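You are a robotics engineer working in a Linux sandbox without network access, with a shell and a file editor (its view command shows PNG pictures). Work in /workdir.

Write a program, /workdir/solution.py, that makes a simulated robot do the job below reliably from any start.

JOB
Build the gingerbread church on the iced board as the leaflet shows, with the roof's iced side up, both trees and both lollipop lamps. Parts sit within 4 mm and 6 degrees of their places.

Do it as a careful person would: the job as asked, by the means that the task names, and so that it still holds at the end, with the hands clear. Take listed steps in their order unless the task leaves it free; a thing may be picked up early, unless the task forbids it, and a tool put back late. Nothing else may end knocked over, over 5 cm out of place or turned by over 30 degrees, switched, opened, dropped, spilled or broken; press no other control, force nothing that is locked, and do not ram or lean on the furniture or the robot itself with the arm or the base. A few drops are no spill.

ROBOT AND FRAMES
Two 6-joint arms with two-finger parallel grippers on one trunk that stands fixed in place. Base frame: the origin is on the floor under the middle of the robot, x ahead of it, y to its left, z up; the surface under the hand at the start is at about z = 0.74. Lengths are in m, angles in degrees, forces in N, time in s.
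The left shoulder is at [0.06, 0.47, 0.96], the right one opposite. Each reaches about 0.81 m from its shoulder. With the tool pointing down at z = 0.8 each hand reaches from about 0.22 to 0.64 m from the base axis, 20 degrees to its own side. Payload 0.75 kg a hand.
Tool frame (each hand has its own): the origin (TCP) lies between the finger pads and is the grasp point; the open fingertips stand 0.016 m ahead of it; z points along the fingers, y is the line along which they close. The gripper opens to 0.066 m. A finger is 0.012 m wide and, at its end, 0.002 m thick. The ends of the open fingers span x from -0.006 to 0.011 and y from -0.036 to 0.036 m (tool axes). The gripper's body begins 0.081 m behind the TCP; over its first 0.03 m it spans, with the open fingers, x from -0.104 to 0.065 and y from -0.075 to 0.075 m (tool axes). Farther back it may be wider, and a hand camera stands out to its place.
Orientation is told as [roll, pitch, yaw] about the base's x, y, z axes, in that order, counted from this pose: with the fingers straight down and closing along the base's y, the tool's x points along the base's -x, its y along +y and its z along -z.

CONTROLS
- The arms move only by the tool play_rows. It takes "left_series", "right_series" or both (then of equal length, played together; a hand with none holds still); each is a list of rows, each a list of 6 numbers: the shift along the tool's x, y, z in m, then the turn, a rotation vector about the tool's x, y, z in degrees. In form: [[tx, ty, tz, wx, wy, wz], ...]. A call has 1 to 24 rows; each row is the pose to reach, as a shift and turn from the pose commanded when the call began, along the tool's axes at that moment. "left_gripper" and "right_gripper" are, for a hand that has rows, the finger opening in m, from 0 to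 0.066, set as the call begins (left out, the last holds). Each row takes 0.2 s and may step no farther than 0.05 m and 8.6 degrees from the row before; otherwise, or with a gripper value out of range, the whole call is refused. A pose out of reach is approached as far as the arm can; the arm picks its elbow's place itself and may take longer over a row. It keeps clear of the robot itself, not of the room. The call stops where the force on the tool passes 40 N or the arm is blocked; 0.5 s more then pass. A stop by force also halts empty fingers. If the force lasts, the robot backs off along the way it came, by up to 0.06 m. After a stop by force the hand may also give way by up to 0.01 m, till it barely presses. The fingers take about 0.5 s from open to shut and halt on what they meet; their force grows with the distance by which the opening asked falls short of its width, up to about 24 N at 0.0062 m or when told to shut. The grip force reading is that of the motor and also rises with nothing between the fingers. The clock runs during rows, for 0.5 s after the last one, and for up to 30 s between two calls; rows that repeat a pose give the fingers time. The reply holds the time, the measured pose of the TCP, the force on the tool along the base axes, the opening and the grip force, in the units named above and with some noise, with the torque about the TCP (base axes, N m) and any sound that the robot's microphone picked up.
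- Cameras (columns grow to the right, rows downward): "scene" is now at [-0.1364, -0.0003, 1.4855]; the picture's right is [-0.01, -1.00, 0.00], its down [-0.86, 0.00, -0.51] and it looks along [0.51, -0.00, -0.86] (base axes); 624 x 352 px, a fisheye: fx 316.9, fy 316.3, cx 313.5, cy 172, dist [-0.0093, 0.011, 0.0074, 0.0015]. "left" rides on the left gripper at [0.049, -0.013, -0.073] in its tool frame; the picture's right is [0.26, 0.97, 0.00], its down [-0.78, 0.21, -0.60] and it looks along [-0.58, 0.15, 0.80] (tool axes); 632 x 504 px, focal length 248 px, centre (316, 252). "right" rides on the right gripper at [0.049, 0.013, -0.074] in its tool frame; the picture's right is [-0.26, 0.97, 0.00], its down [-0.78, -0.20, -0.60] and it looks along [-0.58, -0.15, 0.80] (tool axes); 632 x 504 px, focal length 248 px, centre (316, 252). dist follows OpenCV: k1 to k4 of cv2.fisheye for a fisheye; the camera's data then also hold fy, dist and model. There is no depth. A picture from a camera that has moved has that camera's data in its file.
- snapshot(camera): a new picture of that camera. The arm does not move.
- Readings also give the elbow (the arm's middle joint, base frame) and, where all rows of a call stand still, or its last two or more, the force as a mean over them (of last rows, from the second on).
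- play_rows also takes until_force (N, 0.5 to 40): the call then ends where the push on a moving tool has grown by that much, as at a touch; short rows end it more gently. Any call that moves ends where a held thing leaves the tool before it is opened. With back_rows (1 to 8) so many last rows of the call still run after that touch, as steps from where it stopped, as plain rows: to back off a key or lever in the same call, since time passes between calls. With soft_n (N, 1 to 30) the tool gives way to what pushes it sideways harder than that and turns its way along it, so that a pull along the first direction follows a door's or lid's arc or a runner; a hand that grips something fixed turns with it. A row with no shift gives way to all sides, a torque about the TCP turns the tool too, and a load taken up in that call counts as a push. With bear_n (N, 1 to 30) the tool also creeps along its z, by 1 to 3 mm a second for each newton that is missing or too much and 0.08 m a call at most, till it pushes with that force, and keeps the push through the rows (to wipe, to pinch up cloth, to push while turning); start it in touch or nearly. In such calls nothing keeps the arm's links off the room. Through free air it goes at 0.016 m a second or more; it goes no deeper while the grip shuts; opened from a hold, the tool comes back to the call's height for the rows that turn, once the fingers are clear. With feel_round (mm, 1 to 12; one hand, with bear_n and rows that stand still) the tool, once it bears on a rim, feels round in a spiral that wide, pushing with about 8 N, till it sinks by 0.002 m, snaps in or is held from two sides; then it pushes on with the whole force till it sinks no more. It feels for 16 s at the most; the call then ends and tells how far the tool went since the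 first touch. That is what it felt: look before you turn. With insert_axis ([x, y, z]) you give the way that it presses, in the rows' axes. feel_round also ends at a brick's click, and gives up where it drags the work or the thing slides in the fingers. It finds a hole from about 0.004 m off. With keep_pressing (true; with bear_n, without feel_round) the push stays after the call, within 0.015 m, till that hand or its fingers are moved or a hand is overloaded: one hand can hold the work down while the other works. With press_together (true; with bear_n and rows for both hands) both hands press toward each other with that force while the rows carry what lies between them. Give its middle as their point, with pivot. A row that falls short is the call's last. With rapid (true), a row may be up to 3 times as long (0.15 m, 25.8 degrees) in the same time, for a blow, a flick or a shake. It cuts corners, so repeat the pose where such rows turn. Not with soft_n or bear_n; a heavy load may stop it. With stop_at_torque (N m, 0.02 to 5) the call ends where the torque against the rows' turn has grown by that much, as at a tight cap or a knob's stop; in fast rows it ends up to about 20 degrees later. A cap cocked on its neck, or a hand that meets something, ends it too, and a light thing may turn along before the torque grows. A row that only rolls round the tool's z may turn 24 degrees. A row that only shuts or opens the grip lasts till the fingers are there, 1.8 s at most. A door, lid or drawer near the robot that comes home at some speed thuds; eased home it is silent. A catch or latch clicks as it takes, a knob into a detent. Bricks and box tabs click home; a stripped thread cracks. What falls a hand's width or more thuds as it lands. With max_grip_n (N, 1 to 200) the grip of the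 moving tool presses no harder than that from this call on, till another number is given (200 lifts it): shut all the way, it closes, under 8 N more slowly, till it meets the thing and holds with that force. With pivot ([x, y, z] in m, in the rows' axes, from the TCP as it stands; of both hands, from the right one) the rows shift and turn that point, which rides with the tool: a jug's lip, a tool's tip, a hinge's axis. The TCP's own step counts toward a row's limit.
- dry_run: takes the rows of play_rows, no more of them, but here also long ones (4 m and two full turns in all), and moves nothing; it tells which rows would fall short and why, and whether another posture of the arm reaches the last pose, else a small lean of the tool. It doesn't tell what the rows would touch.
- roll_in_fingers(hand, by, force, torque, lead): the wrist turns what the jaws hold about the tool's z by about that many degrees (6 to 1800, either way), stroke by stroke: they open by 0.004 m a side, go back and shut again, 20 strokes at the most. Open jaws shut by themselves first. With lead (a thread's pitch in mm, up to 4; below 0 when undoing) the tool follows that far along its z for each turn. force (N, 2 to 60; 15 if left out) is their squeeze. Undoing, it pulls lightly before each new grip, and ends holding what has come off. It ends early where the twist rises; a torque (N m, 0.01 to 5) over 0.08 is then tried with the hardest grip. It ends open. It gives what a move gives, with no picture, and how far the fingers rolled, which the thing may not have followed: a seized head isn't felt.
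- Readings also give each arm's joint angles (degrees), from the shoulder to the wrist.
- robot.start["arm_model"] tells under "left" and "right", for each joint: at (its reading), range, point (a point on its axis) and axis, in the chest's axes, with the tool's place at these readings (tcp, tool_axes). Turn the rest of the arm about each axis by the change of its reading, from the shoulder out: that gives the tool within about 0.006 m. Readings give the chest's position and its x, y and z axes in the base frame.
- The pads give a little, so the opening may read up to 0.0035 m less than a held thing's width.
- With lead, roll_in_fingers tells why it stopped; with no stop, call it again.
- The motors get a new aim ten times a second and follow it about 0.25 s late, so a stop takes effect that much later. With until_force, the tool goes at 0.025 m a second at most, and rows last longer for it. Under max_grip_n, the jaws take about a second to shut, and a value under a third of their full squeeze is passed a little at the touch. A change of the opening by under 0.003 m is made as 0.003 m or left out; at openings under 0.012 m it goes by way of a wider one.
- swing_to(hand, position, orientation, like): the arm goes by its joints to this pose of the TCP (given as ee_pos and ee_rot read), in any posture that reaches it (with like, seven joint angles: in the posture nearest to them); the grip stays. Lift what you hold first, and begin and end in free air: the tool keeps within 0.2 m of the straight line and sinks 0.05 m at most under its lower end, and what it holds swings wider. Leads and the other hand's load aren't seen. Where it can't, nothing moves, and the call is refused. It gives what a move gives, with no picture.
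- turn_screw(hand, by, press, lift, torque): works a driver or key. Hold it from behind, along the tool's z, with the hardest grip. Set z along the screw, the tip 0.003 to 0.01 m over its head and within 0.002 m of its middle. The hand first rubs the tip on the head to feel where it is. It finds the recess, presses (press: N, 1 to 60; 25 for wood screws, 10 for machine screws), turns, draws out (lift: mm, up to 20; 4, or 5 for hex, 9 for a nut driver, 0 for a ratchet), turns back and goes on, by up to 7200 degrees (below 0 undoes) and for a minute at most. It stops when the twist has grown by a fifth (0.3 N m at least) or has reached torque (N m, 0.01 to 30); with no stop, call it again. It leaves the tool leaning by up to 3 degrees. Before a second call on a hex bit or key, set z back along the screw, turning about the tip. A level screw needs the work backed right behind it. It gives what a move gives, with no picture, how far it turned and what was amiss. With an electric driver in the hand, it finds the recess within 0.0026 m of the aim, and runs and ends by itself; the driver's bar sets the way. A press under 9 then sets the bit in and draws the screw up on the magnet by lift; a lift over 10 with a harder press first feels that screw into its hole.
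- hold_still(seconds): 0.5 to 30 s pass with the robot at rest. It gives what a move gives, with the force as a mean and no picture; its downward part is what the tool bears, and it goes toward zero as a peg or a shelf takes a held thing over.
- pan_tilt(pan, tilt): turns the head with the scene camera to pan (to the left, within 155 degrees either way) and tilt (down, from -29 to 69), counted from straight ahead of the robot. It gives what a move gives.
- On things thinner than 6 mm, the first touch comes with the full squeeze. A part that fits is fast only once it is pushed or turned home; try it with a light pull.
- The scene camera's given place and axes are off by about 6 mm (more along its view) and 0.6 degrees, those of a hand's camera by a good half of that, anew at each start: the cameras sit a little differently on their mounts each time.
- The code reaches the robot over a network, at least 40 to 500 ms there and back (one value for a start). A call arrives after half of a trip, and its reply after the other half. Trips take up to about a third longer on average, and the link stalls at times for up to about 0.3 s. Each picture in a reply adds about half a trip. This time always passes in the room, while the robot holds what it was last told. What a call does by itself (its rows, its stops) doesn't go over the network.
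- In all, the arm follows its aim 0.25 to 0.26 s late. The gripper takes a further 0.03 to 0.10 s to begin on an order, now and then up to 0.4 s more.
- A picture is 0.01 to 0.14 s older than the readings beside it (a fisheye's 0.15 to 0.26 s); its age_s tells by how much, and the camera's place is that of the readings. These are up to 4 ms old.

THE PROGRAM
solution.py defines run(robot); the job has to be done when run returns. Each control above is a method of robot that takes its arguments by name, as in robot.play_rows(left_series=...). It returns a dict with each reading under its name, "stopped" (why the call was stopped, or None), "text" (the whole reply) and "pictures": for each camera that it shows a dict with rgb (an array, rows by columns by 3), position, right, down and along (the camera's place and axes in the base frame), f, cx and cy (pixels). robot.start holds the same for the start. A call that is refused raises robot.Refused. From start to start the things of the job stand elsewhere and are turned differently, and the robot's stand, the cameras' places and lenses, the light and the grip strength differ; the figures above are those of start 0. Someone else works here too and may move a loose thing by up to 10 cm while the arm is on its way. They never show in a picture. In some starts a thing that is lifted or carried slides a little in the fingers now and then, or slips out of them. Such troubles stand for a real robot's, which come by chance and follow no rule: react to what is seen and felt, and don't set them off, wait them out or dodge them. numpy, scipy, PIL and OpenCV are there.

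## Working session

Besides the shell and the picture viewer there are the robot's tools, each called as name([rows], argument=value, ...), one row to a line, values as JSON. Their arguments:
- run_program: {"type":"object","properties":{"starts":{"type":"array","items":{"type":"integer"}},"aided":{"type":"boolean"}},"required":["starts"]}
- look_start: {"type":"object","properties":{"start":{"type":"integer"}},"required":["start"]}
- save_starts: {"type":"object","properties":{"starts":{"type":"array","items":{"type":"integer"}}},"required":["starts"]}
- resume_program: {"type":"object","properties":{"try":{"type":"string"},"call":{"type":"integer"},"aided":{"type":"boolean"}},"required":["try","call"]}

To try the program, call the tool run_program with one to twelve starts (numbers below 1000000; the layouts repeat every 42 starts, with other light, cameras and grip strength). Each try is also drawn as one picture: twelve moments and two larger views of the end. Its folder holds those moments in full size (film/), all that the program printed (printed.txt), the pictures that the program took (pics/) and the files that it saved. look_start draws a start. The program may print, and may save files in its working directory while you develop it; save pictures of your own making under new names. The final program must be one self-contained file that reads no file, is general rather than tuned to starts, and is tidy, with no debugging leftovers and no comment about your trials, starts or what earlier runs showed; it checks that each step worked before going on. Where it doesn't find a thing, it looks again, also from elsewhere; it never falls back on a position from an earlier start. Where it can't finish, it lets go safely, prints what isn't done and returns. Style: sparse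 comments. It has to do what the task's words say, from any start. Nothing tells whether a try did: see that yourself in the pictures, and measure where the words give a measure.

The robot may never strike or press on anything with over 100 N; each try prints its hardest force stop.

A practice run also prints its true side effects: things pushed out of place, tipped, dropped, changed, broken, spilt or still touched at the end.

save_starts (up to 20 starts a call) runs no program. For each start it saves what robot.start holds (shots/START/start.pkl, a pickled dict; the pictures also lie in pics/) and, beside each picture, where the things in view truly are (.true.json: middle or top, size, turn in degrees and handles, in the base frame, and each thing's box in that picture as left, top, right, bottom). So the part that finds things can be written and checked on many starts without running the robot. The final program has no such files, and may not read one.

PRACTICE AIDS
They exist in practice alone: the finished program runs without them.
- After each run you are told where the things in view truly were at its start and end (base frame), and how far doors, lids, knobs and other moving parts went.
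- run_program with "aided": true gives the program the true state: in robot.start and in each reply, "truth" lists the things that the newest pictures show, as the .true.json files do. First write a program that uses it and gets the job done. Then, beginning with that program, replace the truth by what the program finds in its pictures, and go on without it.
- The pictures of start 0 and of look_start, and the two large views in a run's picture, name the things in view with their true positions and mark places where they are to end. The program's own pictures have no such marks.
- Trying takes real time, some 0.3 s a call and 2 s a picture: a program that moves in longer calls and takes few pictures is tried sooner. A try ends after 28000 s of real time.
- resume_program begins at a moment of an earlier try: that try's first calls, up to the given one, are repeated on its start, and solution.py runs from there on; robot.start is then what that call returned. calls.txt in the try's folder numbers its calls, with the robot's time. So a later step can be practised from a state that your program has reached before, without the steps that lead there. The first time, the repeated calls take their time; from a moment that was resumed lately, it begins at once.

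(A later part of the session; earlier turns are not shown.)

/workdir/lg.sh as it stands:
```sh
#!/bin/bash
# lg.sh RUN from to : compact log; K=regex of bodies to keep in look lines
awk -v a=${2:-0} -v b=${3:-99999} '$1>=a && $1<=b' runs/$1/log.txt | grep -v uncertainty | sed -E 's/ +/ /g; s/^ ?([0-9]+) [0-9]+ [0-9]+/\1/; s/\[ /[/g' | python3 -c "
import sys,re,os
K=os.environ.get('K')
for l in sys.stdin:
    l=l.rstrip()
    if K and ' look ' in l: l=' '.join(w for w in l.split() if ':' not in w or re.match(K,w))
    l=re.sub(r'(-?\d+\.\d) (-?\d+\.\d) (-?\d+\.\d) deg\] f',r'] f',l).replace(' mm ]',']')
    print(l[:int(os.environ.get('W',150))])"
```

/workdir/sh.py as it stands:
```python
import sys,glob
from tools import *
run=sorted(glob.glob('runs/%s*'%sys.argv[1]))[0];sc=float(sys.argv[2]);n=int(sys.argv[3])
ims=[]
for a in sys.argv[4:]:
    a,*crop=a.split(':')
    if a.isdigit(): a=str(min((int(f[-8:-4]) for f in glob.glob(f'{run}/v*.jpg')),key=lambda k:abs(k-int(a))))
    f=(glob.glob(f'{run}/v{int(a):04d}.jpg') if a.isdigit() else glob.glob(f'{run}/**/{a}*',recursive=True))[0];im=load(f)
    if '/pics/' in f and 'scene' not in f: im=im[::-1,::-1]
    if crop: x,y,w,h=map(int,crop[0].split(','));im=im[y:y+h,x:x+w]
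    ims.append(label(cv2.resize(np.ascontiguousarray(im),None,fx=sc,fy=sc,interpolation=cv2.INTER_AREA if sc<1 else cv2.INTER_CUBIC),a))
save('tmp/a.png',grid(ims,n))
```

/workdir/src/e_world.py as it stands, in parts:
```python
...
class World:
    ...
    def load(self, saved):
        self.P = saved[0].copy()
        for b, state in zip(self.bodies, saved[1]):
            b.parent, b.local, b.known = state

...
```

```bash
cd /workdir; grep -n "=====\|placed\|FAILED\|!!" runs/036_start35/log.txt | cut -c1-200; K='lo|up' W=170 ./lg.sh 036_start35 215 415 | head -190
```

```text
40:  45   104  102 ===== 4 lower tower wall
84:  89   181  152 placed 4 lower tower wall [  0.5  -0.2  -0.6 mm   0.0   0.1   0.0 deg] true-est [-2.5  4.3 -0.3] tilt 0 yaw 0.0
86:  91   192  156 ===== 5 lower tower wall
160: 166   329  258 placed 5 lower tower wall [  0.2   0.2  -0.8 mm   1.0  -0.2   0.2 deg] true-est [-3.1  3.9  0.1] tilt 0 yaw 179.0
162: 169   340  263 ===== 6 upper tower wall
284: 291   544  420 placed 6 upper tower wall [ -0.5   1.5  -1.1 mm  -1.0   0.4  -0.3 deg] true-est [-4.4  3.1  0.9] tilt 2 yaw 90.0
286: 294   560  426 ===== 7 upper tower wall
397: 410   773  604 placed 7 upper tower wall [ -1.2   0.7  -0.2 mm   0.5   0.2  -3.8 deg] true-est [-3.1  4.2 -0.1] tilt 0 yaw 87.0
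216 look r lotowa10:75/335 lotowa11:70/269 uptowa12:59/238 lo21:72/99 lo22:78/97
216 measure_held upper tower wall in hand [-2.9 1.1 119.9 mm 1.2 -165.2 -1.5 deg] true-est [-4.4 2.1 0.7] tilt 3 yaw 90.0 (6.3s)
217 line l off [-0.3 1.1 0.3] f [5.4 -4.1 -0.2] part [-0.5 -0.1 66.8 mm 0.0 -0.1 0.3 deg]
218 look r lotowa10:72/301 lotowa11:70/272 uptowa12:75/150 lo21:70/100 lo22:77/101
219 creep part [-0.7 0.0 65.0 mm -0.2 0.1 0.0 deg] step -1.4 lag -0.1 f [-3. 1.1 -0.2] dir +++--+
220 creep part [-0.7 -0.1 64.9 mm -0.3 0.1 -0.0 deg] step -0.1 lag 0.0 f [-1.7 0.1 0.3] dir +++--+
221 creep part [-0.8 -0.0 64.8 mm -0.3 0.1 -0.0 deg] step -0.1 lag 0.0 f [-1.3 1.7 0.7] dir +++--+
222 creep part [-0.8 -0.0 64.7 mm -0.3 0.1 -0.0 deg] step -0.1 lag 0.0 f [-0.9 2.3 0.6] dir +++--+
223 creep part [1.1 2.0 64.1 mm 0.1 -0.3 0.3 deg] step -0.1 lag -0.4 f [1.1 -1.2 1.4] dir +++--+
224 creep part [-0.7 -1.3 63.8 mm -0.6 -0.1 0.1 deg] step -0.1 lag -0.2 f [-1.1 -0.3 -0.1] dir ++++++
225 creep part [-1.1 -0.9 63.7 mm -0.5 -0.0 0.1 deg] step -0.1 lag 0.0 f [-0.9 1.9 -0.1] dir ++++-+
226 creep part [-0.9 -0.7 62.6 mm -0.6 -0.0 0.1 deg] step -0.1 lag -1.0 f [-3.6 1.7 -0.6] dir +++--+
227 creep part [-0.5 0.1 61.4 mm -0.5 -0.0 0.2 deg] step -1.4 lag 0.2 f [-2.2 2. 1.3] dir +++--+
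228 creep part [1.7 1.8 61.6 mm -0.2 -0.4 -0.3 deg] step -1.4 lag 1.6 f [0.8 -0.8 0.9] dir +++--+
229 creep part [0.1 1.9 61.1 mm -0.2 -0.2 -0.0 deg] step -1.4 lag 0.9 f [2.1 -1.3 2.2] dir +++++-
230 creep part [1.1 0.6 60.9 mm -0.4 -0.3 0.1 deg] step -1.4 lag 1.2 f [2.2 -2.4 3.5] dir +++-+-
231 line l off [-0.5 0.6 0.8] f [-1.1 0.7 -2.7] part [0.9 0.2 73.8 mm -0.3 -0.2 0.6 deg]
232 look l lotowa10:78/87 lotowa11:85/10 uptowa12:44/43
235 look r lotowa10:79/288 lotowa11:78/115 uptowa12:64/274 lo21:70/51 lo22:84/30
235 measure_held upper tower wall in hand [-5.4 1.3 120.2 mm 2.7 -165.9 -0.7 deg] true-est [-4.7 0.3 0.6] tilt 1 yaw 91.0 (7.5s)
236 line l off [0.3 0.8 0.7] f [-0.3 0.3 0.7] part [-0.4 -0.4 67.2 mm -0.4 -0.1 0.1 deg]
237 look r lotowa10:79/269 lotowa11:77/100 uptowa12:67/221 lo21:68/54 lo22:83/31
238 creep part [-2.9 -0.7 62.9 mm -0.6 1.0 -0.4 deg] step -1.4 lag -2.8 f [-1.2 0.6 -0.1] dir -++--+
239 creep part [-0.2 -0.5 63.3 mm -0.5 0.5 -0.2 deg] step -1.4 lag 1.8 f [-0.6 0.8 1.4] dir -++---
240 creep part [1.0 1.1 62.4 mm -0.2 0.4 -0.1 deg] step -0.1 lag -0.8 f [0.5 -0.1 1.9] dir -+++--
241 creep part [-0.6 -1.1 61.5 mm -0.6 0.7 0.0 deg] step -1.4 lag 0.5 f [-1.7 2.4 1.2] dir -++++-
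242 creep part [0.2 0.4 61.4 mm -0.3 0.6 -0.1 deg] step -1.4 lag 1.3 f [-0.4 0.5 2.4] dir -+++-+
243 creep part [-0.3 1.0 61.1 mm -0.2 0.7 0.1 deg] step -1.4 lag 1.1 f [-1.5 1.3 4.2] dir -+++--
244 creep part [1.2 0.1 60.5 mm -0.4 0.5 -0.0 deg] step -1.4 lag 0.8 f [-2.6 2.6 6.2] dir -++--+
245 creep part [0.8 1.4 60.5 mm -0.3 0.6 0.1 deg] step -1.4 lag 1.4 f [-2.6 2.2 6.7] dir -+++--
246 line l off [-1.2 0.1 -0.6] f [0.3 -0.1 -4.2] part [1.0 -0.5 72.4 mm -0.5 0.7 -0.4 deg]
247 look l lotowa10:79/113 lotowa11:87/13 uptowa12:21/41
250 look r lotowa10:75/356 lotowa11:67/191 uptowa12:72/255
252 look r lotowa10:76/281 lotowa11:48/314 uptowa12:73/204 lotrha14:83/136 lotrha15:84/91 lo22:80/111
252 measure_held upper tower wall in hand [-2.2 1.2 119.9 mm 3.0 -165.3 0.0 deg] true-est [-3.6 3.6 -0. ] tilt 0 yaw 90.0 (15.1s)
253 line l off [0.4 -0.1 -0.2] f [5.7 -4. -0.6] part [-0.3 0.3 66.3 mm -0.0 0.2 0.4 deg]
254 look r lotowa10:73/248 lotowa11:64/291 uptowa12:74/103 lotrha14:84/140 lotrha15:83/85 lo22:80/107
255 creep part [-0.5 -0.0 66.4 mm 0.2 0.1 0.5 deg] step -1.4 lag 1.1 f [0.5 -0.8 0.7] dir +++--+
256 creep part [-0.8 -0.6 65.5 mm 0.1 0.2 0.5 deg] step -0.1 lag -0.7 f [1. -1.4 2. ] dir +++--+
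257 creep part [-0.6 0.7 65.2 mm 0.4 0.1 0.1 deg] step -0.1 lag -0.2 f [0.4 -0.6 1.5] dir +++--+
258 creep part [-0.6 1.1 65.0 mm 0.5 0.1 0.0 deg] step -1.4 lag 1.2 f [0.6 -0.2 2.1] dir +++--+
259 creep part [-0.7 1.0 64.5 mm 0.4 0.1 -0.1 deg] step -0.1 lag -0.3 f [0.5 -1.3 1.8] dir +++-++
260 creep part [-1.0 -1.5 63.8 mm -0.1 0.2 -0.1 deg] step -0.1 lag -0.6 f [-1.9 0.5 0.1] dir +++-+-
261 creep part [0.3 -0.1 63.2 mm 0.1 0.0 0.1 deg] step -0.1 lag -0.4 f [-1.6 0.3 1.2] dir +++---
262 creep part [0.3 -0.0 63.1 mm 0.1 0.0 0.2 deg] step -0.1 lag 0.1 f [-1.7 1.6 0.5] dir ++++--
263 creep part [0.5 1.5 62.7 mm 0.4 -0.0 0.1 deg] step -1.4 lag 1.0 f [0.3 -0.1 2. ] dir ++++-+
264 creep part [-0.8 2.2 62.3 mm 0.5 0.3 -0.0 deg] step -1.4 lag 1.0 f [0.7 -0.6 1. ] dir ++++++
265 creep part [-1.0 -0.1 60.6 mm 0.0 0.2 -0.2 deg] step -1.4 lag -0.3 f [0. 0. 1.4] dir +++-++
266 creep part [-0.7 0.9 58.7 mm 0.1 0.3 -0.0 deg] step -1.4 lag -0.5 f [0.8 -0.6 1.3] dir +++---
267 creep part [-0.7 -1.6 56.5 mm -0.5 0.3 -0.0 deg] step -1.4 lag -0.8 f [-0.7 0.1 0.1] dir +++---
268 creep part [-0.9 -0.9 51.1 mm -0.7 0.5 0.2 deg] step -6.0 lag 0.5 f [-1.4 1.9 0.9] dir +++--+
269 creep part [-0.3 1.1 45.6 mm -0.6 0.7 0.2 deg] step -6.0 lag 0.5 f [-0.1 0.2 1.5] dir +++--+
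270 creep part [-0.1 2.0 40.3 mm -0.7 0.8 0.0 deg] step -6.0 lag 0.7 f [0.6 -1. 2.8] dir +++--+
271 creep part [-0.5 -1.4 32.1 mm -1.7 1.1 -0.0 deg] step -6.0 lag -2.2 f [-1.4 0.7 0.8] dir +++--+
272 creep part [-0.5 -0.3 25.5 mm -1.8 1.3 0.3 deg] step -6.0 lag -0.7 f [-3.3 2. 0.5] dir +++--+
273 creep part [0.0 0.7 21.4 mm -1.8 1.3 0.3 deg] step -6.0 lag 1.8 f [0.1 0.5 2.2] dir +++--+
274 creep part [-0.7 1.1 15.4 mm -1.9 1.6 0.1 deg] step -6.0 lag 0.0 f [0.4 -1.7 1.8] dir +++--+
275 creep part [-1.4 -1.0 8.3 mm -2.6 1.9 0.1 deg] step -6.0 lag -1.2 f [-2.4 0.7 0.5] dir +++--+
276 creep part [-1.0 -0.1 4.1 mm -2.7 1.9 0.2 deg] step -3.8 lag -0.4 f [-1.6 0.6 2. ] dir +++--+
277 look r lotowa10:65/227 lotowa11:56/281 uptowa12:81/57 lotrha14:84/138 lotrha15:84/76 lo22:80/110
278 creep part [0.2 -0.7 2.1 mm -2.7 1.9 -0.1 deg] step -0.1 lag -0.6 f [-3. 1.8 0.8] dir +++---
279 creep part [0.1 -0.6 2.1 mm -2.7 1.9 -0.1 deg] step -0.1 lag 0.1 f [-2.6 1.5 1.1] dir ++++--
280 creep part [0.1 -0.6 2.0 mm -2.7 1.9 -0.1 deg] step -0.1 lag 0.0 f [-3. 1.2 1.6] dir ++++--
281 creep part [0.3 3.1 1.7 mm -2.0 1.9 -0.1 deg] step -0.1 lag -0.2 f [1.7 0. 1.4] dir ++++--
282 creep part [-2.0 0.6 1.2 mm -2.5 2.3 0.2 deg] step -0.1 lag -0.3 f [-1.6 -0.2 -0.1] dir +++-+-
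283 creep part [-0.2 1.6 1.4 mm -2.3 2.0 -0.3 deg] step -1.4 lag 1.6 f [1.3 -1.7 2.2] dir +++--+
284 creep part [-0.4 -1.6 0.5 mm -2.9 2.0 -0.4 deg] step -0.1 lag -0.7 f [-2.7 1.5 1.2] dir +++-+-
285 creep part [-0.5 -1.2 -0.3 mm -2.8 2.1 -0.3 deg] step -1.4 lag 0.6 f [-3.4 1.4 0.8] dir ++++--
286 creep part [0.4 0.9 -0.2 mm -2.5 1.9 0.2 deg] step -1.4 lag 1.5 f [-2.1 1.7 3. ] dir ++++--
287 look r lotowa10:69/241 lotowa11:51/287 uptowa12:73/82 lotrha14:84/140 lotrha15:84/72 lo22:79/111
288 grip l 15 -> 14.6
289 line l off [0.0 -0.5 -0.7] f [0.4 -0.5 -4.1]
290 look r lotowa10:69/241 lotowa11:58/272 uptowa12:82/126 lotrha14:84/141 lotrha15:84/73 lo22:79/111
291 look l lotowa10:70/131 lotowa11:60/47 uptowa12:59/83 lo22:75/31
291 placed 6 upper tower wall [-0.5 1.5 -1.1 mm -1.0 0.4 -0.3 deg] true-est [-4.4 3.1 0.9] tilt 2 yaw 90.0
294 checkpoint 294
294 ===== 7 upper tower wall
294 plan r [-24. 0. 85.] dir [0.87 -0. -0.5 ] > l [-2. 0. 121.] dir [-0.26 -0. -0.97] release [0.0 0.0 0.0 mm -0.0 0.0 0.0 deg]
297 look r uptowa13:74/235 uptrha16:76/123 uptrha17:71/99
298 grip r 22 -> 21.4
299 line r off [-0.6 -1.2 0.8] f [-3.5 -1.9 2.3]
300 line r off [-1.4 -0.5 -0.4] f [-3.6 -2.2 2.9]
301 grip r 0 -> 4.0
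301 take upper tower wall [-0.3 0.0 0.2 mm -0.0 -0.1 0.0 deg] (11.1s)
302 line r off [-0.2 -0.2 -0.8] f [-0.7 -1.6 -4.7]
302 plan r [-24. 0. 84.] dir [0.87 -0. -0.5 ] > l [-2. -0. 121.] dir [-0.26 0. -0.97] release [0.0 0.0 0.0 mm -0.0 -0.0 -0.0 deg]
306 look l lotowa10:79/37 lotowa11:80/78 uptowa13:80/307 lo21:74/61 lo22:79/83
306 measure_held upper tower wall in hand [-25.3 0.0 84.3 mm 155.6 0.6 90.2 deg] true-est [-1.5 3.5 -0. ] tilt 28 yaw 135.0 (4.6s)
310 look l lotowa10:69/121 lotowa11:76/33 uptowa12:66/46 uptowa13:75/108
311 grip l 22 -> 20.9
312 line l off [-0.3 -0.5 0.3] f [1. -0.9 2.3]
313 line l off [-1.1 -0.3 -0.1] f [-0.3 -0.4 2. ]
314 grip l 0 -> 2.3
314 take upper tower wall [-1.0 -0.0 0.7 mm -0.0 -0.2 -0.0 deg] (15.5s)
315 grip r 22 -> 22.3
316 line r off [1.3 -0.1 -0.7] f [7.7 10.5 1.2]
317 plan l [-1. -0. 120.] dir [-0.25 0. -0.97] release [0.0 0.0 0.0 mm -0.0 0.0 180.0 deg]
321 look l lotowa10:76/53 lotowa11:72/53 uptowa12:44/84 uptowa13:74/46
324 look r lotowa10:66/206 lotowa11:65/221 uptowa12:74/82 uptowa13:76/383 lotrha14:80/113 lotrha15:83/115 lo22:77/77
324 measure_held upper tower wall in hand [-1.6 0.7 120.6 mm 0.1 -165.2 -0.9 deg] true-est [-3.4 2.4 -0.2] tilt 1 yaw 87.0 (9.9s)
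325 line l off [-0.1 -0.3 1.1] f [3.7 -2.3 0.3] part [-0.3 -0.6 130.6 mm 0.0 0.1 3.9 deg]
326 creep part [0.7 0.1 129.3 mm 0.0 0.1 -0.1 deg] step -1.4 lag 0.1 f [0.7 0.4 1.4] dir -+++--
327 look r lotowa10:65/199 lotowa11:65/208 uptowa12:75/79 uptowa13:77/382 lotrha14:80/111 lotrha15:84/118 lo22:79/81
328 creep part [-2.1 -3.2 126.9 mm -0.5 0.6 0.1 deg] step -0.1 lag -2.0 f [-2.5 1.8 -1. ] dir -++++-
329 creep part [1.0 0.4 126.7 mm 0.2 0.1 -0.0 deg] step -0.1 lag -0.0 f [0.9 -1.3 0.8] dir -++--+
330 creep part [0.5 -0.4 125.8 mm 0.1 0.1 -0.0 deg] step -0.1 lag -0.8 f [2.1 -1.2 1.2] dir -++++-
331 creep part [0.5 -0.5 125.7 mm 0.1 0.1 -0.0 deg] step -1.4 lag 1.3 f [-0.2 1.3 0.4] dir -+++--
332 creep part [-1.5 0.1 123.8 mm 0.0 0.5 0.1 deg] step -1.4 lag -0.5 f [-1.8 1.4 0.4] dir -+++--
333 creep part [-1.6 -0.2 122.1 mm -0.2 0.7 0.2 deg] step -1.4 lag -0.2 f [-1.4 2.3 0. ] dir -++--+
334 creep part [-0.2 -1.1 120.9 mm -0.4 0.5 0.1 deg] step -1.4 lag 0.2 f [-2.3 1.2 -0.1] dir -++--+
335 creep part [1.2 0.1 114.8 mm -0.6 0.7 0.1 deg] step -6.0 lag -0.1 f [-1.3 1.3 0.6] dir -++--+
336 creep part [0.0 1.1 110.5 mm -0.8 1.1 0.2 deg] step -6.0 lag 1.6 f [0.8 0. 1.7] dir -+++-+
337 creep part [1.1 -0.3 104.4 mm -1.5 1.2 0.1 deg] step -6.0 lag -0.1 f [0.1 0.5 1.8] dir -++--+
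338 creep part [-1.4 -2.0 98.1 mm -2.2 2.0 0.2 deg] step -6.0 lag -0.3 f [-1.3 0.3 0.3] dir -+++-+
339 creep part [-1.0 -0.9 90.6 mm -2.6 2.3 0.3 deg] step -6.0 lag -1.5 f [-1.8 2. -0.1] dir -++--+
340 creep part [-0.5 0.2 85.8 mm -2.7 2.5 0.4 deg] step -6.0 lag 1.2 f [0.1 0.7 2.1] dir -++--+
341 creep part [-1.1 -2.8 79.3 mm -3.6 2.8 0.3 deg] step -6.0 lag -0.6 f [-1.5 1.6 0.5] dir -++--+
342 creep part [-1.1 -3.9 74.3 mm -4.1 3.1 0.2 deg] step -6.0 lag 1.0 f [-2.5 0.9 -0.1] dir -+++-+
343 creep part [-2.9 -1.0 66.9 mm -4.0 3.7 0.3 deg] step -6.0 lag -1.5 f [-2.3 1.5 -0.2] dir -+++-+
344 look r lotowa10:60/145 lotowa11:59/155 uptowa12:73/64 uptowa13:75/217 lotrha14:80/120 lotrha15:83/120 lo22:79/88
345 creep part [0.0 -1.6 64.5 mm -4.3 3.6 0.6 deg] step -1.4 lag -1.1 f [-3.1 2.3 -0.7] dir -++--+
346 creep part [-1.1 -1.2 64.0 mm -4.2 3.8 0.1 deg] step -0.1 lag -0.3 f [-1. 0.5 -0.2] dir -+++++
347 creep part [-1.1 -1.2 63.9 mm -4.2 3.8 0.1 deg] step -0.1 lag 0.0 f [2.4 -1.5 1. ] dir -+++++
348 creep part [-1.1 -1.3 63.9 mm -4.2 3.8 0.1 deg] step -0.1 lag 0.1 f [0.6 0.2 -0.4] dir -+++++
349 creep part [-1.0 -1.3 63.8 mm -4.2 3.8 0.1 deg] step -0.1 lag 0.0 f [1.7 -1. 0.9] dir -+++++
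350 creep part [-0.9 -1.1 63.8 mm -4.2 3.8 0.1 deg] step -0.1 lag 0.1 f [2.2 -1.6 1.2] dir -+++++
351 creep part [-0.9 -1.2 63.7 mm -4.2 3.8 0.0 deg] step -0.1 lag 0.0 f [1. -0.9 0. ] dir -+++++
352 creep part [-1.4 -2.2 63.6 mm -4.3 3.9 -0.1 deg] step -0.1 lag 0.1 f [1.7 -1. 1.4] dir -+++++
353 creep part [-1.4 -2.2 63.5 mm -4.3 3.9 -0.2 deg] step -0.1 lag 0.0 f [1. -0.5 -0.4] dir -+++-+
354 creep part [-1.0 -1.7 63.4 mm -4.2 3.8 -0.2 deg] step -0.1 lag 0.0 f [0.8 0.1 0.7] dir -+++--
355 creep part [-1.1 -1.6 63.4 mm -4.2 3.8 -0.2 deg] step -0.1 lag 0.1 f [0.6 -0.4 0.2] dir -+++--
356 creep part [-1.0 -1.6 63.3 mm -4.2 3.8 -0.2 deg] step -0.1 lag 0.0 f [-0.4 0.1 0.8] dir -+++--
357 creep part [-1.2 -1.7 63.3 mm -4.2 3.9 -0.2 deg] step -0.1 lag 0.1 f [0.1 -0.4 0.2] dir -+++--
358 creep part [-1.4 -0.6 63.0 mm -4.0 3.9 0.2 deg] step -0.1 lag -0.1 f [-1.1 0.7 1.1] dir -+++--
359 creep part [-2.3 -0.6 61.8 mm -4.1 4.1 0.0 deg] step -1.4 lag 0.1 f [-3.9 3.5 -0.2] dir -++--+
360 creep part [-2.3 -1.1 61.3 mm -4.2 4.1 0.0 deg] step -1.4 lag 0.9 f [-3.5 2.2 -0.3] dir -++--+
361 creep part [-0.1 -0.7 61.0 mm -4.1 3.8 -0.3 deg] step -1.4 lag 1.1 f [0. 0.2 0.8] dir -++--+
362 line l off [-0.7 -0.8 -1.0] f [-0.5 -0.2 -4.5] part [0.1 -2.1 72.0 mm -4.3 3.7 2.8 deg]
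363 look l lotowa10:76/72 lotowa11:65/50 uptowa12:36/77 uptowa13:60/41
365 look r lotowa10:62/139 lotowa11:58/163 uptowa12:72/55 uptowa13:71/193 lotrha14:79/46 lo21:68/99 lo22:80/85
368 look r lotowa10:75/252 lotowa11:62/28 uptowa12:43/132 uptowa13:72/239 lo21:70/45
371 look r lotowa10:55/136 lotowa11:52/184 uptowa12:47/27 uptowa13:76/191 lo21:75/84 lo22:78/93
371 measure_held upper tower wall in hand [-0.7 0.8 120.9 mm -1.2 -165.4 -0.6 deg] true-est [-3.5 4. 0.2] tilt 5 yaw 87.0 (28.0s)
372 line l off [0.6 0.2 0.0] f [5.1 -4.1 -0.9] part [0.0 0.9 66.5 mm -0.0 0.2 1.3 deg]
373 look r lotowa10:59/101 lotowa11:63/156 uptowa12:50/20 uptowa13:59/193 lo21:73/94 lo22:77/93
374 creep part [-0.0 -0.3 65.5 mm -0.0 -0.4 0.0 deg] step -1.4 lag 0.1 f [-0.3 -0.9 1.3] dir +++--+
375 creep part [-0.2 -0.2 64.2 mm -0.1 -0.2 0.2 deg] step -1.4 lag 0.1 f [-0.8 0.6 2.2] dir +++--+
376 creep part [0.7 0.8 63.9 mm 0.1 -0.3 0.1 deg] step -1.4 lag 1.1 f [-0.4 -1.1 2. ] dir +++--+
377 creep part [0.5 -1.0 62.2 mm -0.4 -0.3 -0.0 deg] step -0.1 lag -1.5 f [-0.6 -0.5 1.8] dir +++-++
378 creep part [0.5 -0.9 61.8 mm -0.4 -0.3 -0.0 deg] step -1.4 lag 1.0 f [-0.4 -1. 1.9] dir ++++-+
379 creep part [-0.1 -0.6 60.4 mm -0.4 -0.3 0.0 deg] step -1.4 lag -0.0 f [-0.6 -0.5 2.7] dir ++++-+
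380 creep part [0.1 -0.5 59.9 mm -0.4 -0.3 0.0 deg] step -1.4 lag 0.9 f [-0.7 -1.1 0.8] dir +++--+
381 creep part [-0.1 -0.0 57.6 mm -0.5 -0.2 0.1 deg] step -1.4 lag -0.9 f [-1. 0.1 1.8] dir +++--+
382 creep part [-1.3 1.1 52.8 mm -0.5 -0.0 0.2 deg] step -6.0 lag 1.1 f [0.5 0.4 2.3] dir +++--+
383 creep part [-1.7 -2.4 43.5 mm -1.6 0.4 0.5 deg] step -6.0 lag -3.3 f [-2.2 2.4 0.4] dir +++--+
384 creep part [0.4 -0.4 38.7 mm -1.6 0.3 0.6 deg] step -6.0 lag 1.2 f [-1.3 1.7 0.6] dir +++--+
385 creep part [0.8 0.3 32.8 mm -1.8 0.4 0.2 deg] step -6.0 lag 0.1 f [-0.5 1. 1.4] dir +++--+
386 creep part [0.8 0.0 27.0 mm -2.1 0.6 0.1 deg] step -6.0 lag 0.1 f [-1.6 -0.3 1.4] dir +++--+
387 creep part [0.1 -0.9 20.5 mm -2.5 1.0 0.3 deg] step -6.0 lag -0.6 f [-1.2 0.7 1.1] dir +++--+
388 creep part [0.1 -1.1 14.7 mm -2.8 1.3 0.3 deg] step -6.0 lag 0.2 f [-1.9 0.7 1.4] dir +++--+
389 creep part [0.5 -0.7 8.0 mm -3.0 1.4 0.1 deg] step -6.0 lag -0.8 f [-2.1 1.8 1.8] dir +++--+
390 creep part [0.4 -0.2 5.8 mm -2.9 1.6 0.1 deg] step -3.5 lag 1.2 f [-3.2 0.8 1.4] dir ++++-+
391 creep part [0.5 0.3 4.3 mm -2.9 1.6 0.2 deg] step -1.4 lag -0.1 f [-2.3 0.9 1.6] dir ++++-+
392 look r lotowa10:52/154 lotowa11:53/148 uptowa12:68/29 uptowa13:82/133 lo21:70/89 lo22:79/92
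393 creep part [-0.1 0.6 2.9 mm -2.7 2.1 -0.3 deg] step -0.1 lag -0.6 f [-1.4 0.5 1.5] dir +++-++
394 creep part [-0.1 0.6 2.8 mm -2.7 2.1 -0.2 deg] step -0.1 lag 0.0 f [-0.1 -1.3 -0.1] dir +++-+-
395 creep part [-0.1 0.6 2.7 mm -2.7 2.1 0.2 deg] step -0.1 lag 0.0 f [1.1 -0.4 1.6] dir +++-+-
396 creep part [-0.1 0.3 2.4 mm -2.8 2.1 0.2 deg] step -0.1 lag -0.2 f [-1.5 1.2 0.8] dir +++-++
397 creep part [-0.2 0.2 2.2 mm -2.8 2.1 0.2 deg] step -0.1 lag -0.1 f [-1.2 0.3 1.3] dir +++-++
398 creep part [-0.2 0.2 2.2 mm -2.8 2.1 0.2 deg] step -0.1 lag 0.1 f [-1.5 -0.2 1.2] dir +++-++
399 creep part [-0.3 0.0 1.8 mm -2.8 2.1 -0.3 deg] step -0.1 lag -0.3 f [-2.9 0.1 0.2] dir +++-++
400 creep part [-0.3 -0.2 1.7 mm -2.9 2.1 -0.3 deg] step -0.1 lag 0.0 f [-1.1 1.1 0.7] dir +++---
401 creep part [-0.5 -0.2 1.6 mm -2.9 2.2 0.3 deg] step -0.1 lag 0.0 f [-1.2 0.4 2. ] dir +++---
402 creep part [-0.4 -1.1 0.4 mm -3.1 2.2 0.4 deg] step -0.1 lag -1.1 f [-3.1 1.6 1. ] dir +++--+
403 creep part [1.2 0.0 0.5 mm -2.9 1.9 -0.3 deg] step -1.4 lag 1.5 f [0.3 0.1 2.3] dir +++--+
404 creep part [1.4 0.1 0.2 mm -2.9 1.9 -0.3 deg] step -1.4 lag 1.1 f [-2.4 1.5 3.3] dir ++++--
405 creep part [1.4 0.1 0.1 mm -2.9 1.9 0.0 deg] step -1.4 lag 1.3 f [-4. 2.2 5. ] dir ++++--
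406 look r lotowa10:53/154 lotowa11:54/149 uptowa12:72/31 uptowa13:82/128 lo21:75/86 lo22:80/96
407 grip l 15 -> 15.3
408 line l off [-1.0 0.5 -0.1] f [-0.2 -0.2 -3.2]
409 look r lotowa10:68/150 lotowa11:57/176 uptowa12:49/75 uptowa13:79/202 lo21:73/88 lo22:78/92
410 look l lotowa10:78/95 lotowa11:61/52 uptowa12:29/70 uptowa13:39/103 lo22:81/44
410 placed 7 upper tower wall [-1.2 0.7 -0.2 mm 0.5 0.2 -3.8 deg] true-est [-3.1 4.2 -0.1] tilt 0 yaw 87.0
415 look l lotowa10:78/104 lotowa11:46/180 uptowa12:55/137 uptowa13:72/178 lo22:75/123
415 confirm upper tower wall True true-est [-3.2 4.1 0.2] tilt 0 yaw 87.0 (4.6s)
415 end [array([0.16, 0.08, -0.24, -1.83, -1.05, 1.58]), array([0.14, 0.59, -0.53, -2.18, 1.57, 0.24])]
```

```bash
cd /workdir && ls runs/036_start35 | grep -v "^v0" | head; sed -n 220,224p runs/036_start35/calls.txt | cut -c1-300; ls runs/034_start1 | head; ls -t tmp/*.py | head -12; K='lo|up' W=170 ./lg.sh 036_start35 0 500 | grep "grip"
```

```text
calls.txt
film
film.png
log.txt
moves.pkl
pics
printed.txt
solution.py
state0045.pkl
state0091.pkl
220 446.2 s play_rows
221 447.2 s play_rows
222 448.2 s play_rows
223 449.2 s play_rows
224 450.1 s play_rows
calls.txt
film
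film.png
noise.pkl
pics
printed.txt
solution.py
tmp/e6.py
tmp/d1.py
tmp/p2.py
tmp/probe.py
tmp/body.py
tmp/n2.py
tmp/noise.py
tmp/n1.py
tmp/x1.py
tmp/starts.py
37 grip l 34 -> 34.0
40 grip l 0 -> 17.3
42 grip l 40 -> 40.1
49 grip l 22 -> 21.1
52 grip l 0 -> 4.1
86 grip l 15 -> 14.9
95 grip r 22 -> 21.8
98 grip r 0 -> 3.6
107 grip l 22 -> 21.8
110 grip l 0 -> 1.8
111 grip r 22 -> 22.0
163 grip l 15 -> 14.8
173 grip r 22 -> 21.2
176 grip r 0 -> 3.4
184 grip l 22 -> 21.2
187 grip l 0 -> 1.6
188 grip r 22 -> 21.6
288 grip l 15 -> 14.6
298 grip r 22 -> 21.4
301 grip r 0 -> 4.0
311 grip l 22 -> 20.9
314 grip l 0 -> 2.3
315 grip r 22 -> 22.3
407 grip l 15 -> 15.3
```

```bash
cd /workdir && cat tmp/noise.py; cat tmp/n2.py; python3 tmp/n2.py 2>&1 | tail -60; for s in 1 3 7; do grep " grip . 0 " runs/036_start$s/log.txt | awk '{printf "%s%s ", $5, $8}'; echo; done; grep -h " grip . 0 " runs/032_start2/log.txt | awk '{printf "%s%s ", $5, $8}'
```

```text
def run(robot):
    import pickle
    B = Builder(robot)
    hand = B.hands[0]
    B.anchor(B.hands[1], B.home(B.hands[1]))
    T0 = shift(380, 150, 1030) @ turn('z', -90) @ turn('y', 15) @ DOWN
    B.anchor(hand, inverse('left', T0)[0])
    out = {}
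    for step, rows in ((4, 24), (4, 12), (4, 6), (4, 3), (4, 1), (1, 1), (1, 6), (8, 24), (2, 2)):
        B.line(hand, T0)
        B.line(hand, shift(z=-15) @ T0, 3)
        C = forward('left', hand.command)
        rec = []
        for k in range(int(min(120 / step, 40))):
            B.play(hand, [inverse('left', shift(z=-step * (k + t)) @ C)[0] for t in np.arange(1, rows + 1) / rows])
            rec.append(np.r_[hand.command, hand.joints.q, B.reply['clock']])
        out[step, rows] = np.array(rec)
    pickle.dump(out, open('noise.pkl', 'wb'))
import sys,glob
for f in ('a_base','d_kin'): exec(open(f'src/{f}.py').read())
import pickle
np.set_printoptions(suppress=True,precision=2,linewidth=220)
im=np.full((900,1700,3),255,np.uint8)
for row,r in enumerate(sorted(glob.glob('runs/%s*'%sys.argv[1]))):
    D=pickle.load(open(f'{r}/noise.pkl','rb'));x0=10
    for k,a in D.items():
        e=np.array([np.r_[(forward('left',q[6:12])-forward('left',q[:6]))[:3,3]/MM, logm(pose((forward('left',q[6:12])@inv(forward('left',q[:6])))[:3,:3],np.zeros(3)))[:3]/DEG*4] for q in a])
        n=e-e.mean(0);d=np.diff(e,axis=0)
        print(r[9:],'%-8s'%(k,),'step sd mm',d[:,:3].std(0),'deg',d[:,3:].std(0)/4,'mean',d[:,:3].mean(0),' sd',n[:,:3].std(0))
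        for j in range(6):
            y=row*450+50+j*70
            cv2.line(im,(x0,y),(x0+5*len(a),y),(200,200,200))
            cv2.polylines(im,[np.c_[x0+5*np.arange(len(a)),y-14*n[:,j]].astype(np.int32)],False,[(200,0,0),(0,140,0),(0,0,220)][j%3],1,cv2.LINE_AA)
        cv2.putText(im,str(k),(x0,row*450+15),0,.5,(0,0,0));x0+=5*len(a)+22
cv2.imwrite('tmp/a.png',im)
Traceback (most recent call last):
  File "/workdir/tmp/n2.py", line 6, in <module>
    for row,r in enumerate(sorted(glob.glob('runs/%s*'%sys.argv[1]))):
                                                       ~~~~~~~~^^^
IndexError: list index out of range
l17.2 r4.3 l2.6 r4.0 l2.0 l8.9 r2.3 l2.0 l31.0 r2.0 l2.0 l8.9 r2.0 l2.0 l8.9 r2.0 l2.0 r3.6 l1.7 r4.0 l2.6 r2.3 l2.3 r2.6 l2.3 
l17.3 r4.3 r4.0 l3.1 r4.0 l3.1 r2.9 l2.9 r4.0 l3.1 
l17.1 r3.9 l3.1 r4.5 l3.4 r4.2 l3.1 r4.2 l3.4 
l17.8 l4.5 l4.3 r3.1 l4.7 l4.1 r4.1 r4.3 l3.2 r4.3 l3.4 r4.7 l4.3 l4.5 r55.3 l10.3 r16.4 r5.9 r4.9 r4.9 r4.9 r5.0 r4.9 r4.5 l16.7 l3.6 r16.6 l16.9 
```

```bash
cd /workdir && python3 tmp/n2.py 034 2>&1 | tail -20; python3 - <<'EOF'
import pickle,numpy as np
np.set_printoptions(suppress=True,precision=2,linewidth=220)
D=pickle.load(open('/workdir/runs/034_start35/noise.pkl','rb'))
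for k in ((1,1),(2,2),(4,6)):
    a=np.degrees(D[k][:,:12]);print(k,'cmd step',np.diff(a[:,:6],axis=0).mean(0))
    print(np.diff(a[:,6:],axis=0)[:16].T)
EOF
```

```text
start1 (4, 24)  step sd mm [0.41 0.38 0.71] deg [0.1  0.1  0.06] mean [-0.11  0.03  0.31]  sd [0.97 0.35 3.23]
start1 (4, 12)  step sd mm [0.26 0.38 0.69] deg [0.08 0.05 0.07] mean [-0.06 -0.01  0.  ]  sd [0.52 0.32 0.47]
start1 (4, 6)   step sd mm [0.41 0.45 0.95] deg [0.1  0.08 0.06] mean [-0.1   0.03  0.34]  sd [0.92 0.42 3.91]
start1 (4, 3)   step sd mm [0.28 0.34 0.63] deg [0.06 0.06 0.06] mean [0.05 0.02 0.01]  sd [0.33 0.44 0.63]
start1 (4, 1)   step sd mm [0.29 0.32 0.68] deg [0.07 0.07 0.06] mean [-0.08  0.02  0.15]  sd [0.77 0.32 1.95]
start1 (1, 1)   step sd mm [0.2  0.3  0.65] deg [0.08 0.07 0.04] mean [-0.03  0.03  0.09]  sd [0.39 0.45 1.05]
start1 (1, 6)   step sd mm [0.2  0.23 0.71] deg [0.07 0.06 0.05] mean [-0.01  0.04 -0.04]  sd [0.29 0.69 1.12]
start1 (8, 24)  step sd mm [0.3  0.39 0.72] deg [0.09 0.07 0.09] mean [-0.05  0.02  0.33]  sd [0.37 0.3  1.59]
start1 (2, 2)   step sd mm [0.33 0.43 0.83] deg [0.09 0.08 0.06] mean [-0.02 -0.01  0.07]  sd [0.24 0.29 1.43]
start35 (4, 24)  step sd mm [0.37 0.5  0.92] deg [0.13 0.11 0.07] mean [-0.03  0.04 -0.03]  sd [0.31 0.47 0.66]
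start35 (4, 12)  step sd mm [0.36 0.41 0.78] deg [0.09 0.1  0.08] mean [-0.06  0.16  0.33]  sd [0.39 1.08 3.47]
start35 (4, 6)   step sd mm [0.33 0.31 0.93] deg [0.1  0.08 0.06] mean [ 0.01 -0.    0.  ]  sd [0.38 0.5  0.79]
start35 (4, 3)   step sd mm [0.51 0.48 1.19] deg [0.11 0.1  0.08] mean [-0.08  0.05  0.36]  sd [0.8  0.58 3.69]
start35 (4, 1)   step sd mm [0.47 0.44 0.76] deg [0.08 0.08 0.07] mean [-0.08  0.04  0.36]  sd [0.88 0.64 4.27]
start35 (1, 1)   step sd mm [0.27 0.32 0.75] deg [0.07 0.07 0.06] mean [-0.04  0.04  0.08]  sd [0.61 0.62 1.23]
start35 (1, 6)   step sd mm [0.27 0.35 0.79] deg [0.08 0.09 0.04] mean [ 0.01 -0.01 -0.02]  sd [0.31 0.31 0.67]
start35 (8, 24)  step sd mm [0.38 0.36 1.13] deg [0.16 0.15 0.04] mean [-0.16  0.01  0.66]  sd [0.77 0.31 3.28]
start35 (2, 2)   step sd mm [0.31 0.32 0.77] deg [0.06 0.06 0.04] mean [ 0.   -0.02  0.07]  sd [0.27 0.36 0.8 ]
(1, 1) cmd step [ 0.    0.    0.19 -0.01 -0.19 -0.03]
[[-0.   -0.02 -0.01  0.01 -0.01 -0.01  0.01 -0.    0.02 -0.02  0.01 -0.    0.04 -0.   -0.01 -0.  ]
 [-0.04 -0.   -0.03  0.02  0.06 -0.12 -0.02 -0.03 -0.03  0.02 -0.05 -0.02  0.01 -0.06 -0.02 -0.06]
 [ 0.34  0.17  0.09  0.19  0.17  0.5   0.22  0.05  0.51  0.17  0.3   0.24  0.16  0.2   0.02  0.16]
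 [ 0.06 -0.01  0.   -0.06  0.06  0.   -0.01 -0.   -0.01 -0.01 -0.01  0.06 -0.07 -0.   -0.    0.01]
 [-0.23 -0.17 -0.2  -0.16 -0.15 -0.39 -0.2  -0.02 -0.47 -0.19 -0.26 -0.14 -0.1  -0.13 -0.01 -0.38]
 [-0.04 -0.05 -0.02  0.06 -0.04  0.02 -0.03 -0.   -0.07 -0.06 -0.04 -0.03 -0.01 -0.03 -0.01 -0.02]]
(2, 2) cmd step [ 0.    0.04  0.32 -0.01 -0.35 -0.06]
[[-0.02  0.01 -0.06  0.01  0.03 -0.01 -0.    0.01 -0.02  0.04 -0.03 -0.03  0.    0.02 -0.03  0.02]
 [ 0.05 -0.03  0.   -0.03  0.    0.05 -0.04  0.12 -0.1   0.13  0.07 -0.04  0.1  -0.01 -0.04  0.08]
 [ 0.14  0.28  0.57  0.24  0.53  0.54  0.13  0.27  0.66 -0.    0.25  0.33  0.28  0.44  0.63  0.01]
 [ 0.01  0.    0.04  0.   -0.07  0.03  0.01 -0.02 -0.02 -0.06  0.05 -0.   -0.01 -0.   -0.03  0.  ]
 [-0.2  -0.39 -0.48 -0.35 -0.48 -0.48 -0.23 -0.24 -0.55 -0.21 -0.23 -0.43 -0.37 -0.43 -0.44 -0.09]
 [ 0.04 -0.04 -0.15 -0.03  0.02 -0.2  -0.02 -0.06 -0.12  0.01 -0.08 -0.08 -0.06 -0.05 -0.13  0.  ]]
(4, 6) cmd step [ 0.    0.13  0.56 -0.   -0.68 -0.12]
[[ 0.    0.02  0.01 -0.05  0.07 -0.   -0.03  0.04  0.03  0.01  0.    0.   -0.    0.01  0.01 -0.02]
 [-0.    0.13  0.09 -0.05 -0.    0.03  0.11 -0.05  0.05  0.06  0.16  0.11  0.23  0.04  0.11  0.11]
 [ 0.58  0.62  0.74  1.12  0.91  0.44  0.38  0.87  0.46  0.73  0.66  0.53  0.41  0.86  0.49  0.62]
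 [-0.02 -0.01 -0.05  0.05 -0.37 -0.    0.03  0.   -0.09  0.01 -0.01 -0.01  0.04 -0.   -0.06  0.01]
 [-0.57 -0.88 -0.65 -0.98 -0.85 -0.6  -0.38 -0.95 -0.56 -0.8  -0.81 -0.63 -0.54 -0.89 -0.66 -0.73]
 [-0.1  -0.11 -0.24 -0.13 -0.14 -0.08 -0.2  -0.1  -0.16 -0.03 -0.14 -0.11 -0.2  -0.14 -0.09 -0.04]]
```

```bash
cd /workdir && K='lo|up' W=170 ./lg.sh 036_start35 186 217 | grep -v creep; python3 sh.py 036_start35 0.62 2 216 218 235 252
```

```text
186 line l off [0.2 0.0 0.1] f [-5.2 4.6 0.4]
187 grip l 0 -> 1.6
187 take upper tower wall [-0.5 -0.0 -0.3 mm 0.0 -0.3 -0.0 deg] (9.9s)
188 grip r 22 -> 21.6
189 line r off [0.6 -0.0 -0.8] f [0.9 -0.6 -3.2]
191 plan l [-1. 0. 121.] dir [-0.25 -0. -0.97] release [0.0 0.0 0.0 mm -0.0 -0.0 180.0 deg]
193 look l lotowa10:79/40 lotowa11:53/34 uptowa12:69/46
196 look r lotowa10:79/283 lotowa11:66/304 uptowa12:74/282 lotrha14:85/77 lo21:72/84 lo22:76/92
196 measure_held upper tower wall in hand [-1.8 0.7 119.7 mm -0.6 -165.1 -1.1 deg] true-est [-3.6 3.6 0.1] tilt 0 yaw 91.0 (8.8s)
197 line l off [0.1 -0.2 -0.7] f [2.7 -0.7 2.3] part [1.1 0.9 128.8 mm 0.1 -0.0 1.0 deg]
198 look r lotowa10:79/272 lotowa11:64/293 uptowa12:74/305 lotrha14:84/78 lo21:69/85 lo22:77/93
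213 line l off [-0.4 -0.2 0.1] f [-1. 0.7 -1.3] part [0.8 -0.8 92.4 mm -2.6 1.9 0.8 deg]
214 look l lotowa10:80/100 lotowa11:82/24 uptowa12:48/45
216 look r lotowa10:75/335 lotowa11:70/269 uptowa12:59/238 lo21:72/99 lo22:78/97
216 measure_held upper tower wall in hand [-2.9 1.1 119.9 mm 1.2 -165.2 -1.5 deg] true-est [-4.4 2.1 0.7] tilt 3 yaw 90.0 (6.3s)
217 line l off [-0.3 1.1 0.3] f [5.4 -4.1 -0.2] part [-0.5 -0.1 66.8 mm 0.0 -0.1 0.3 deg]
```

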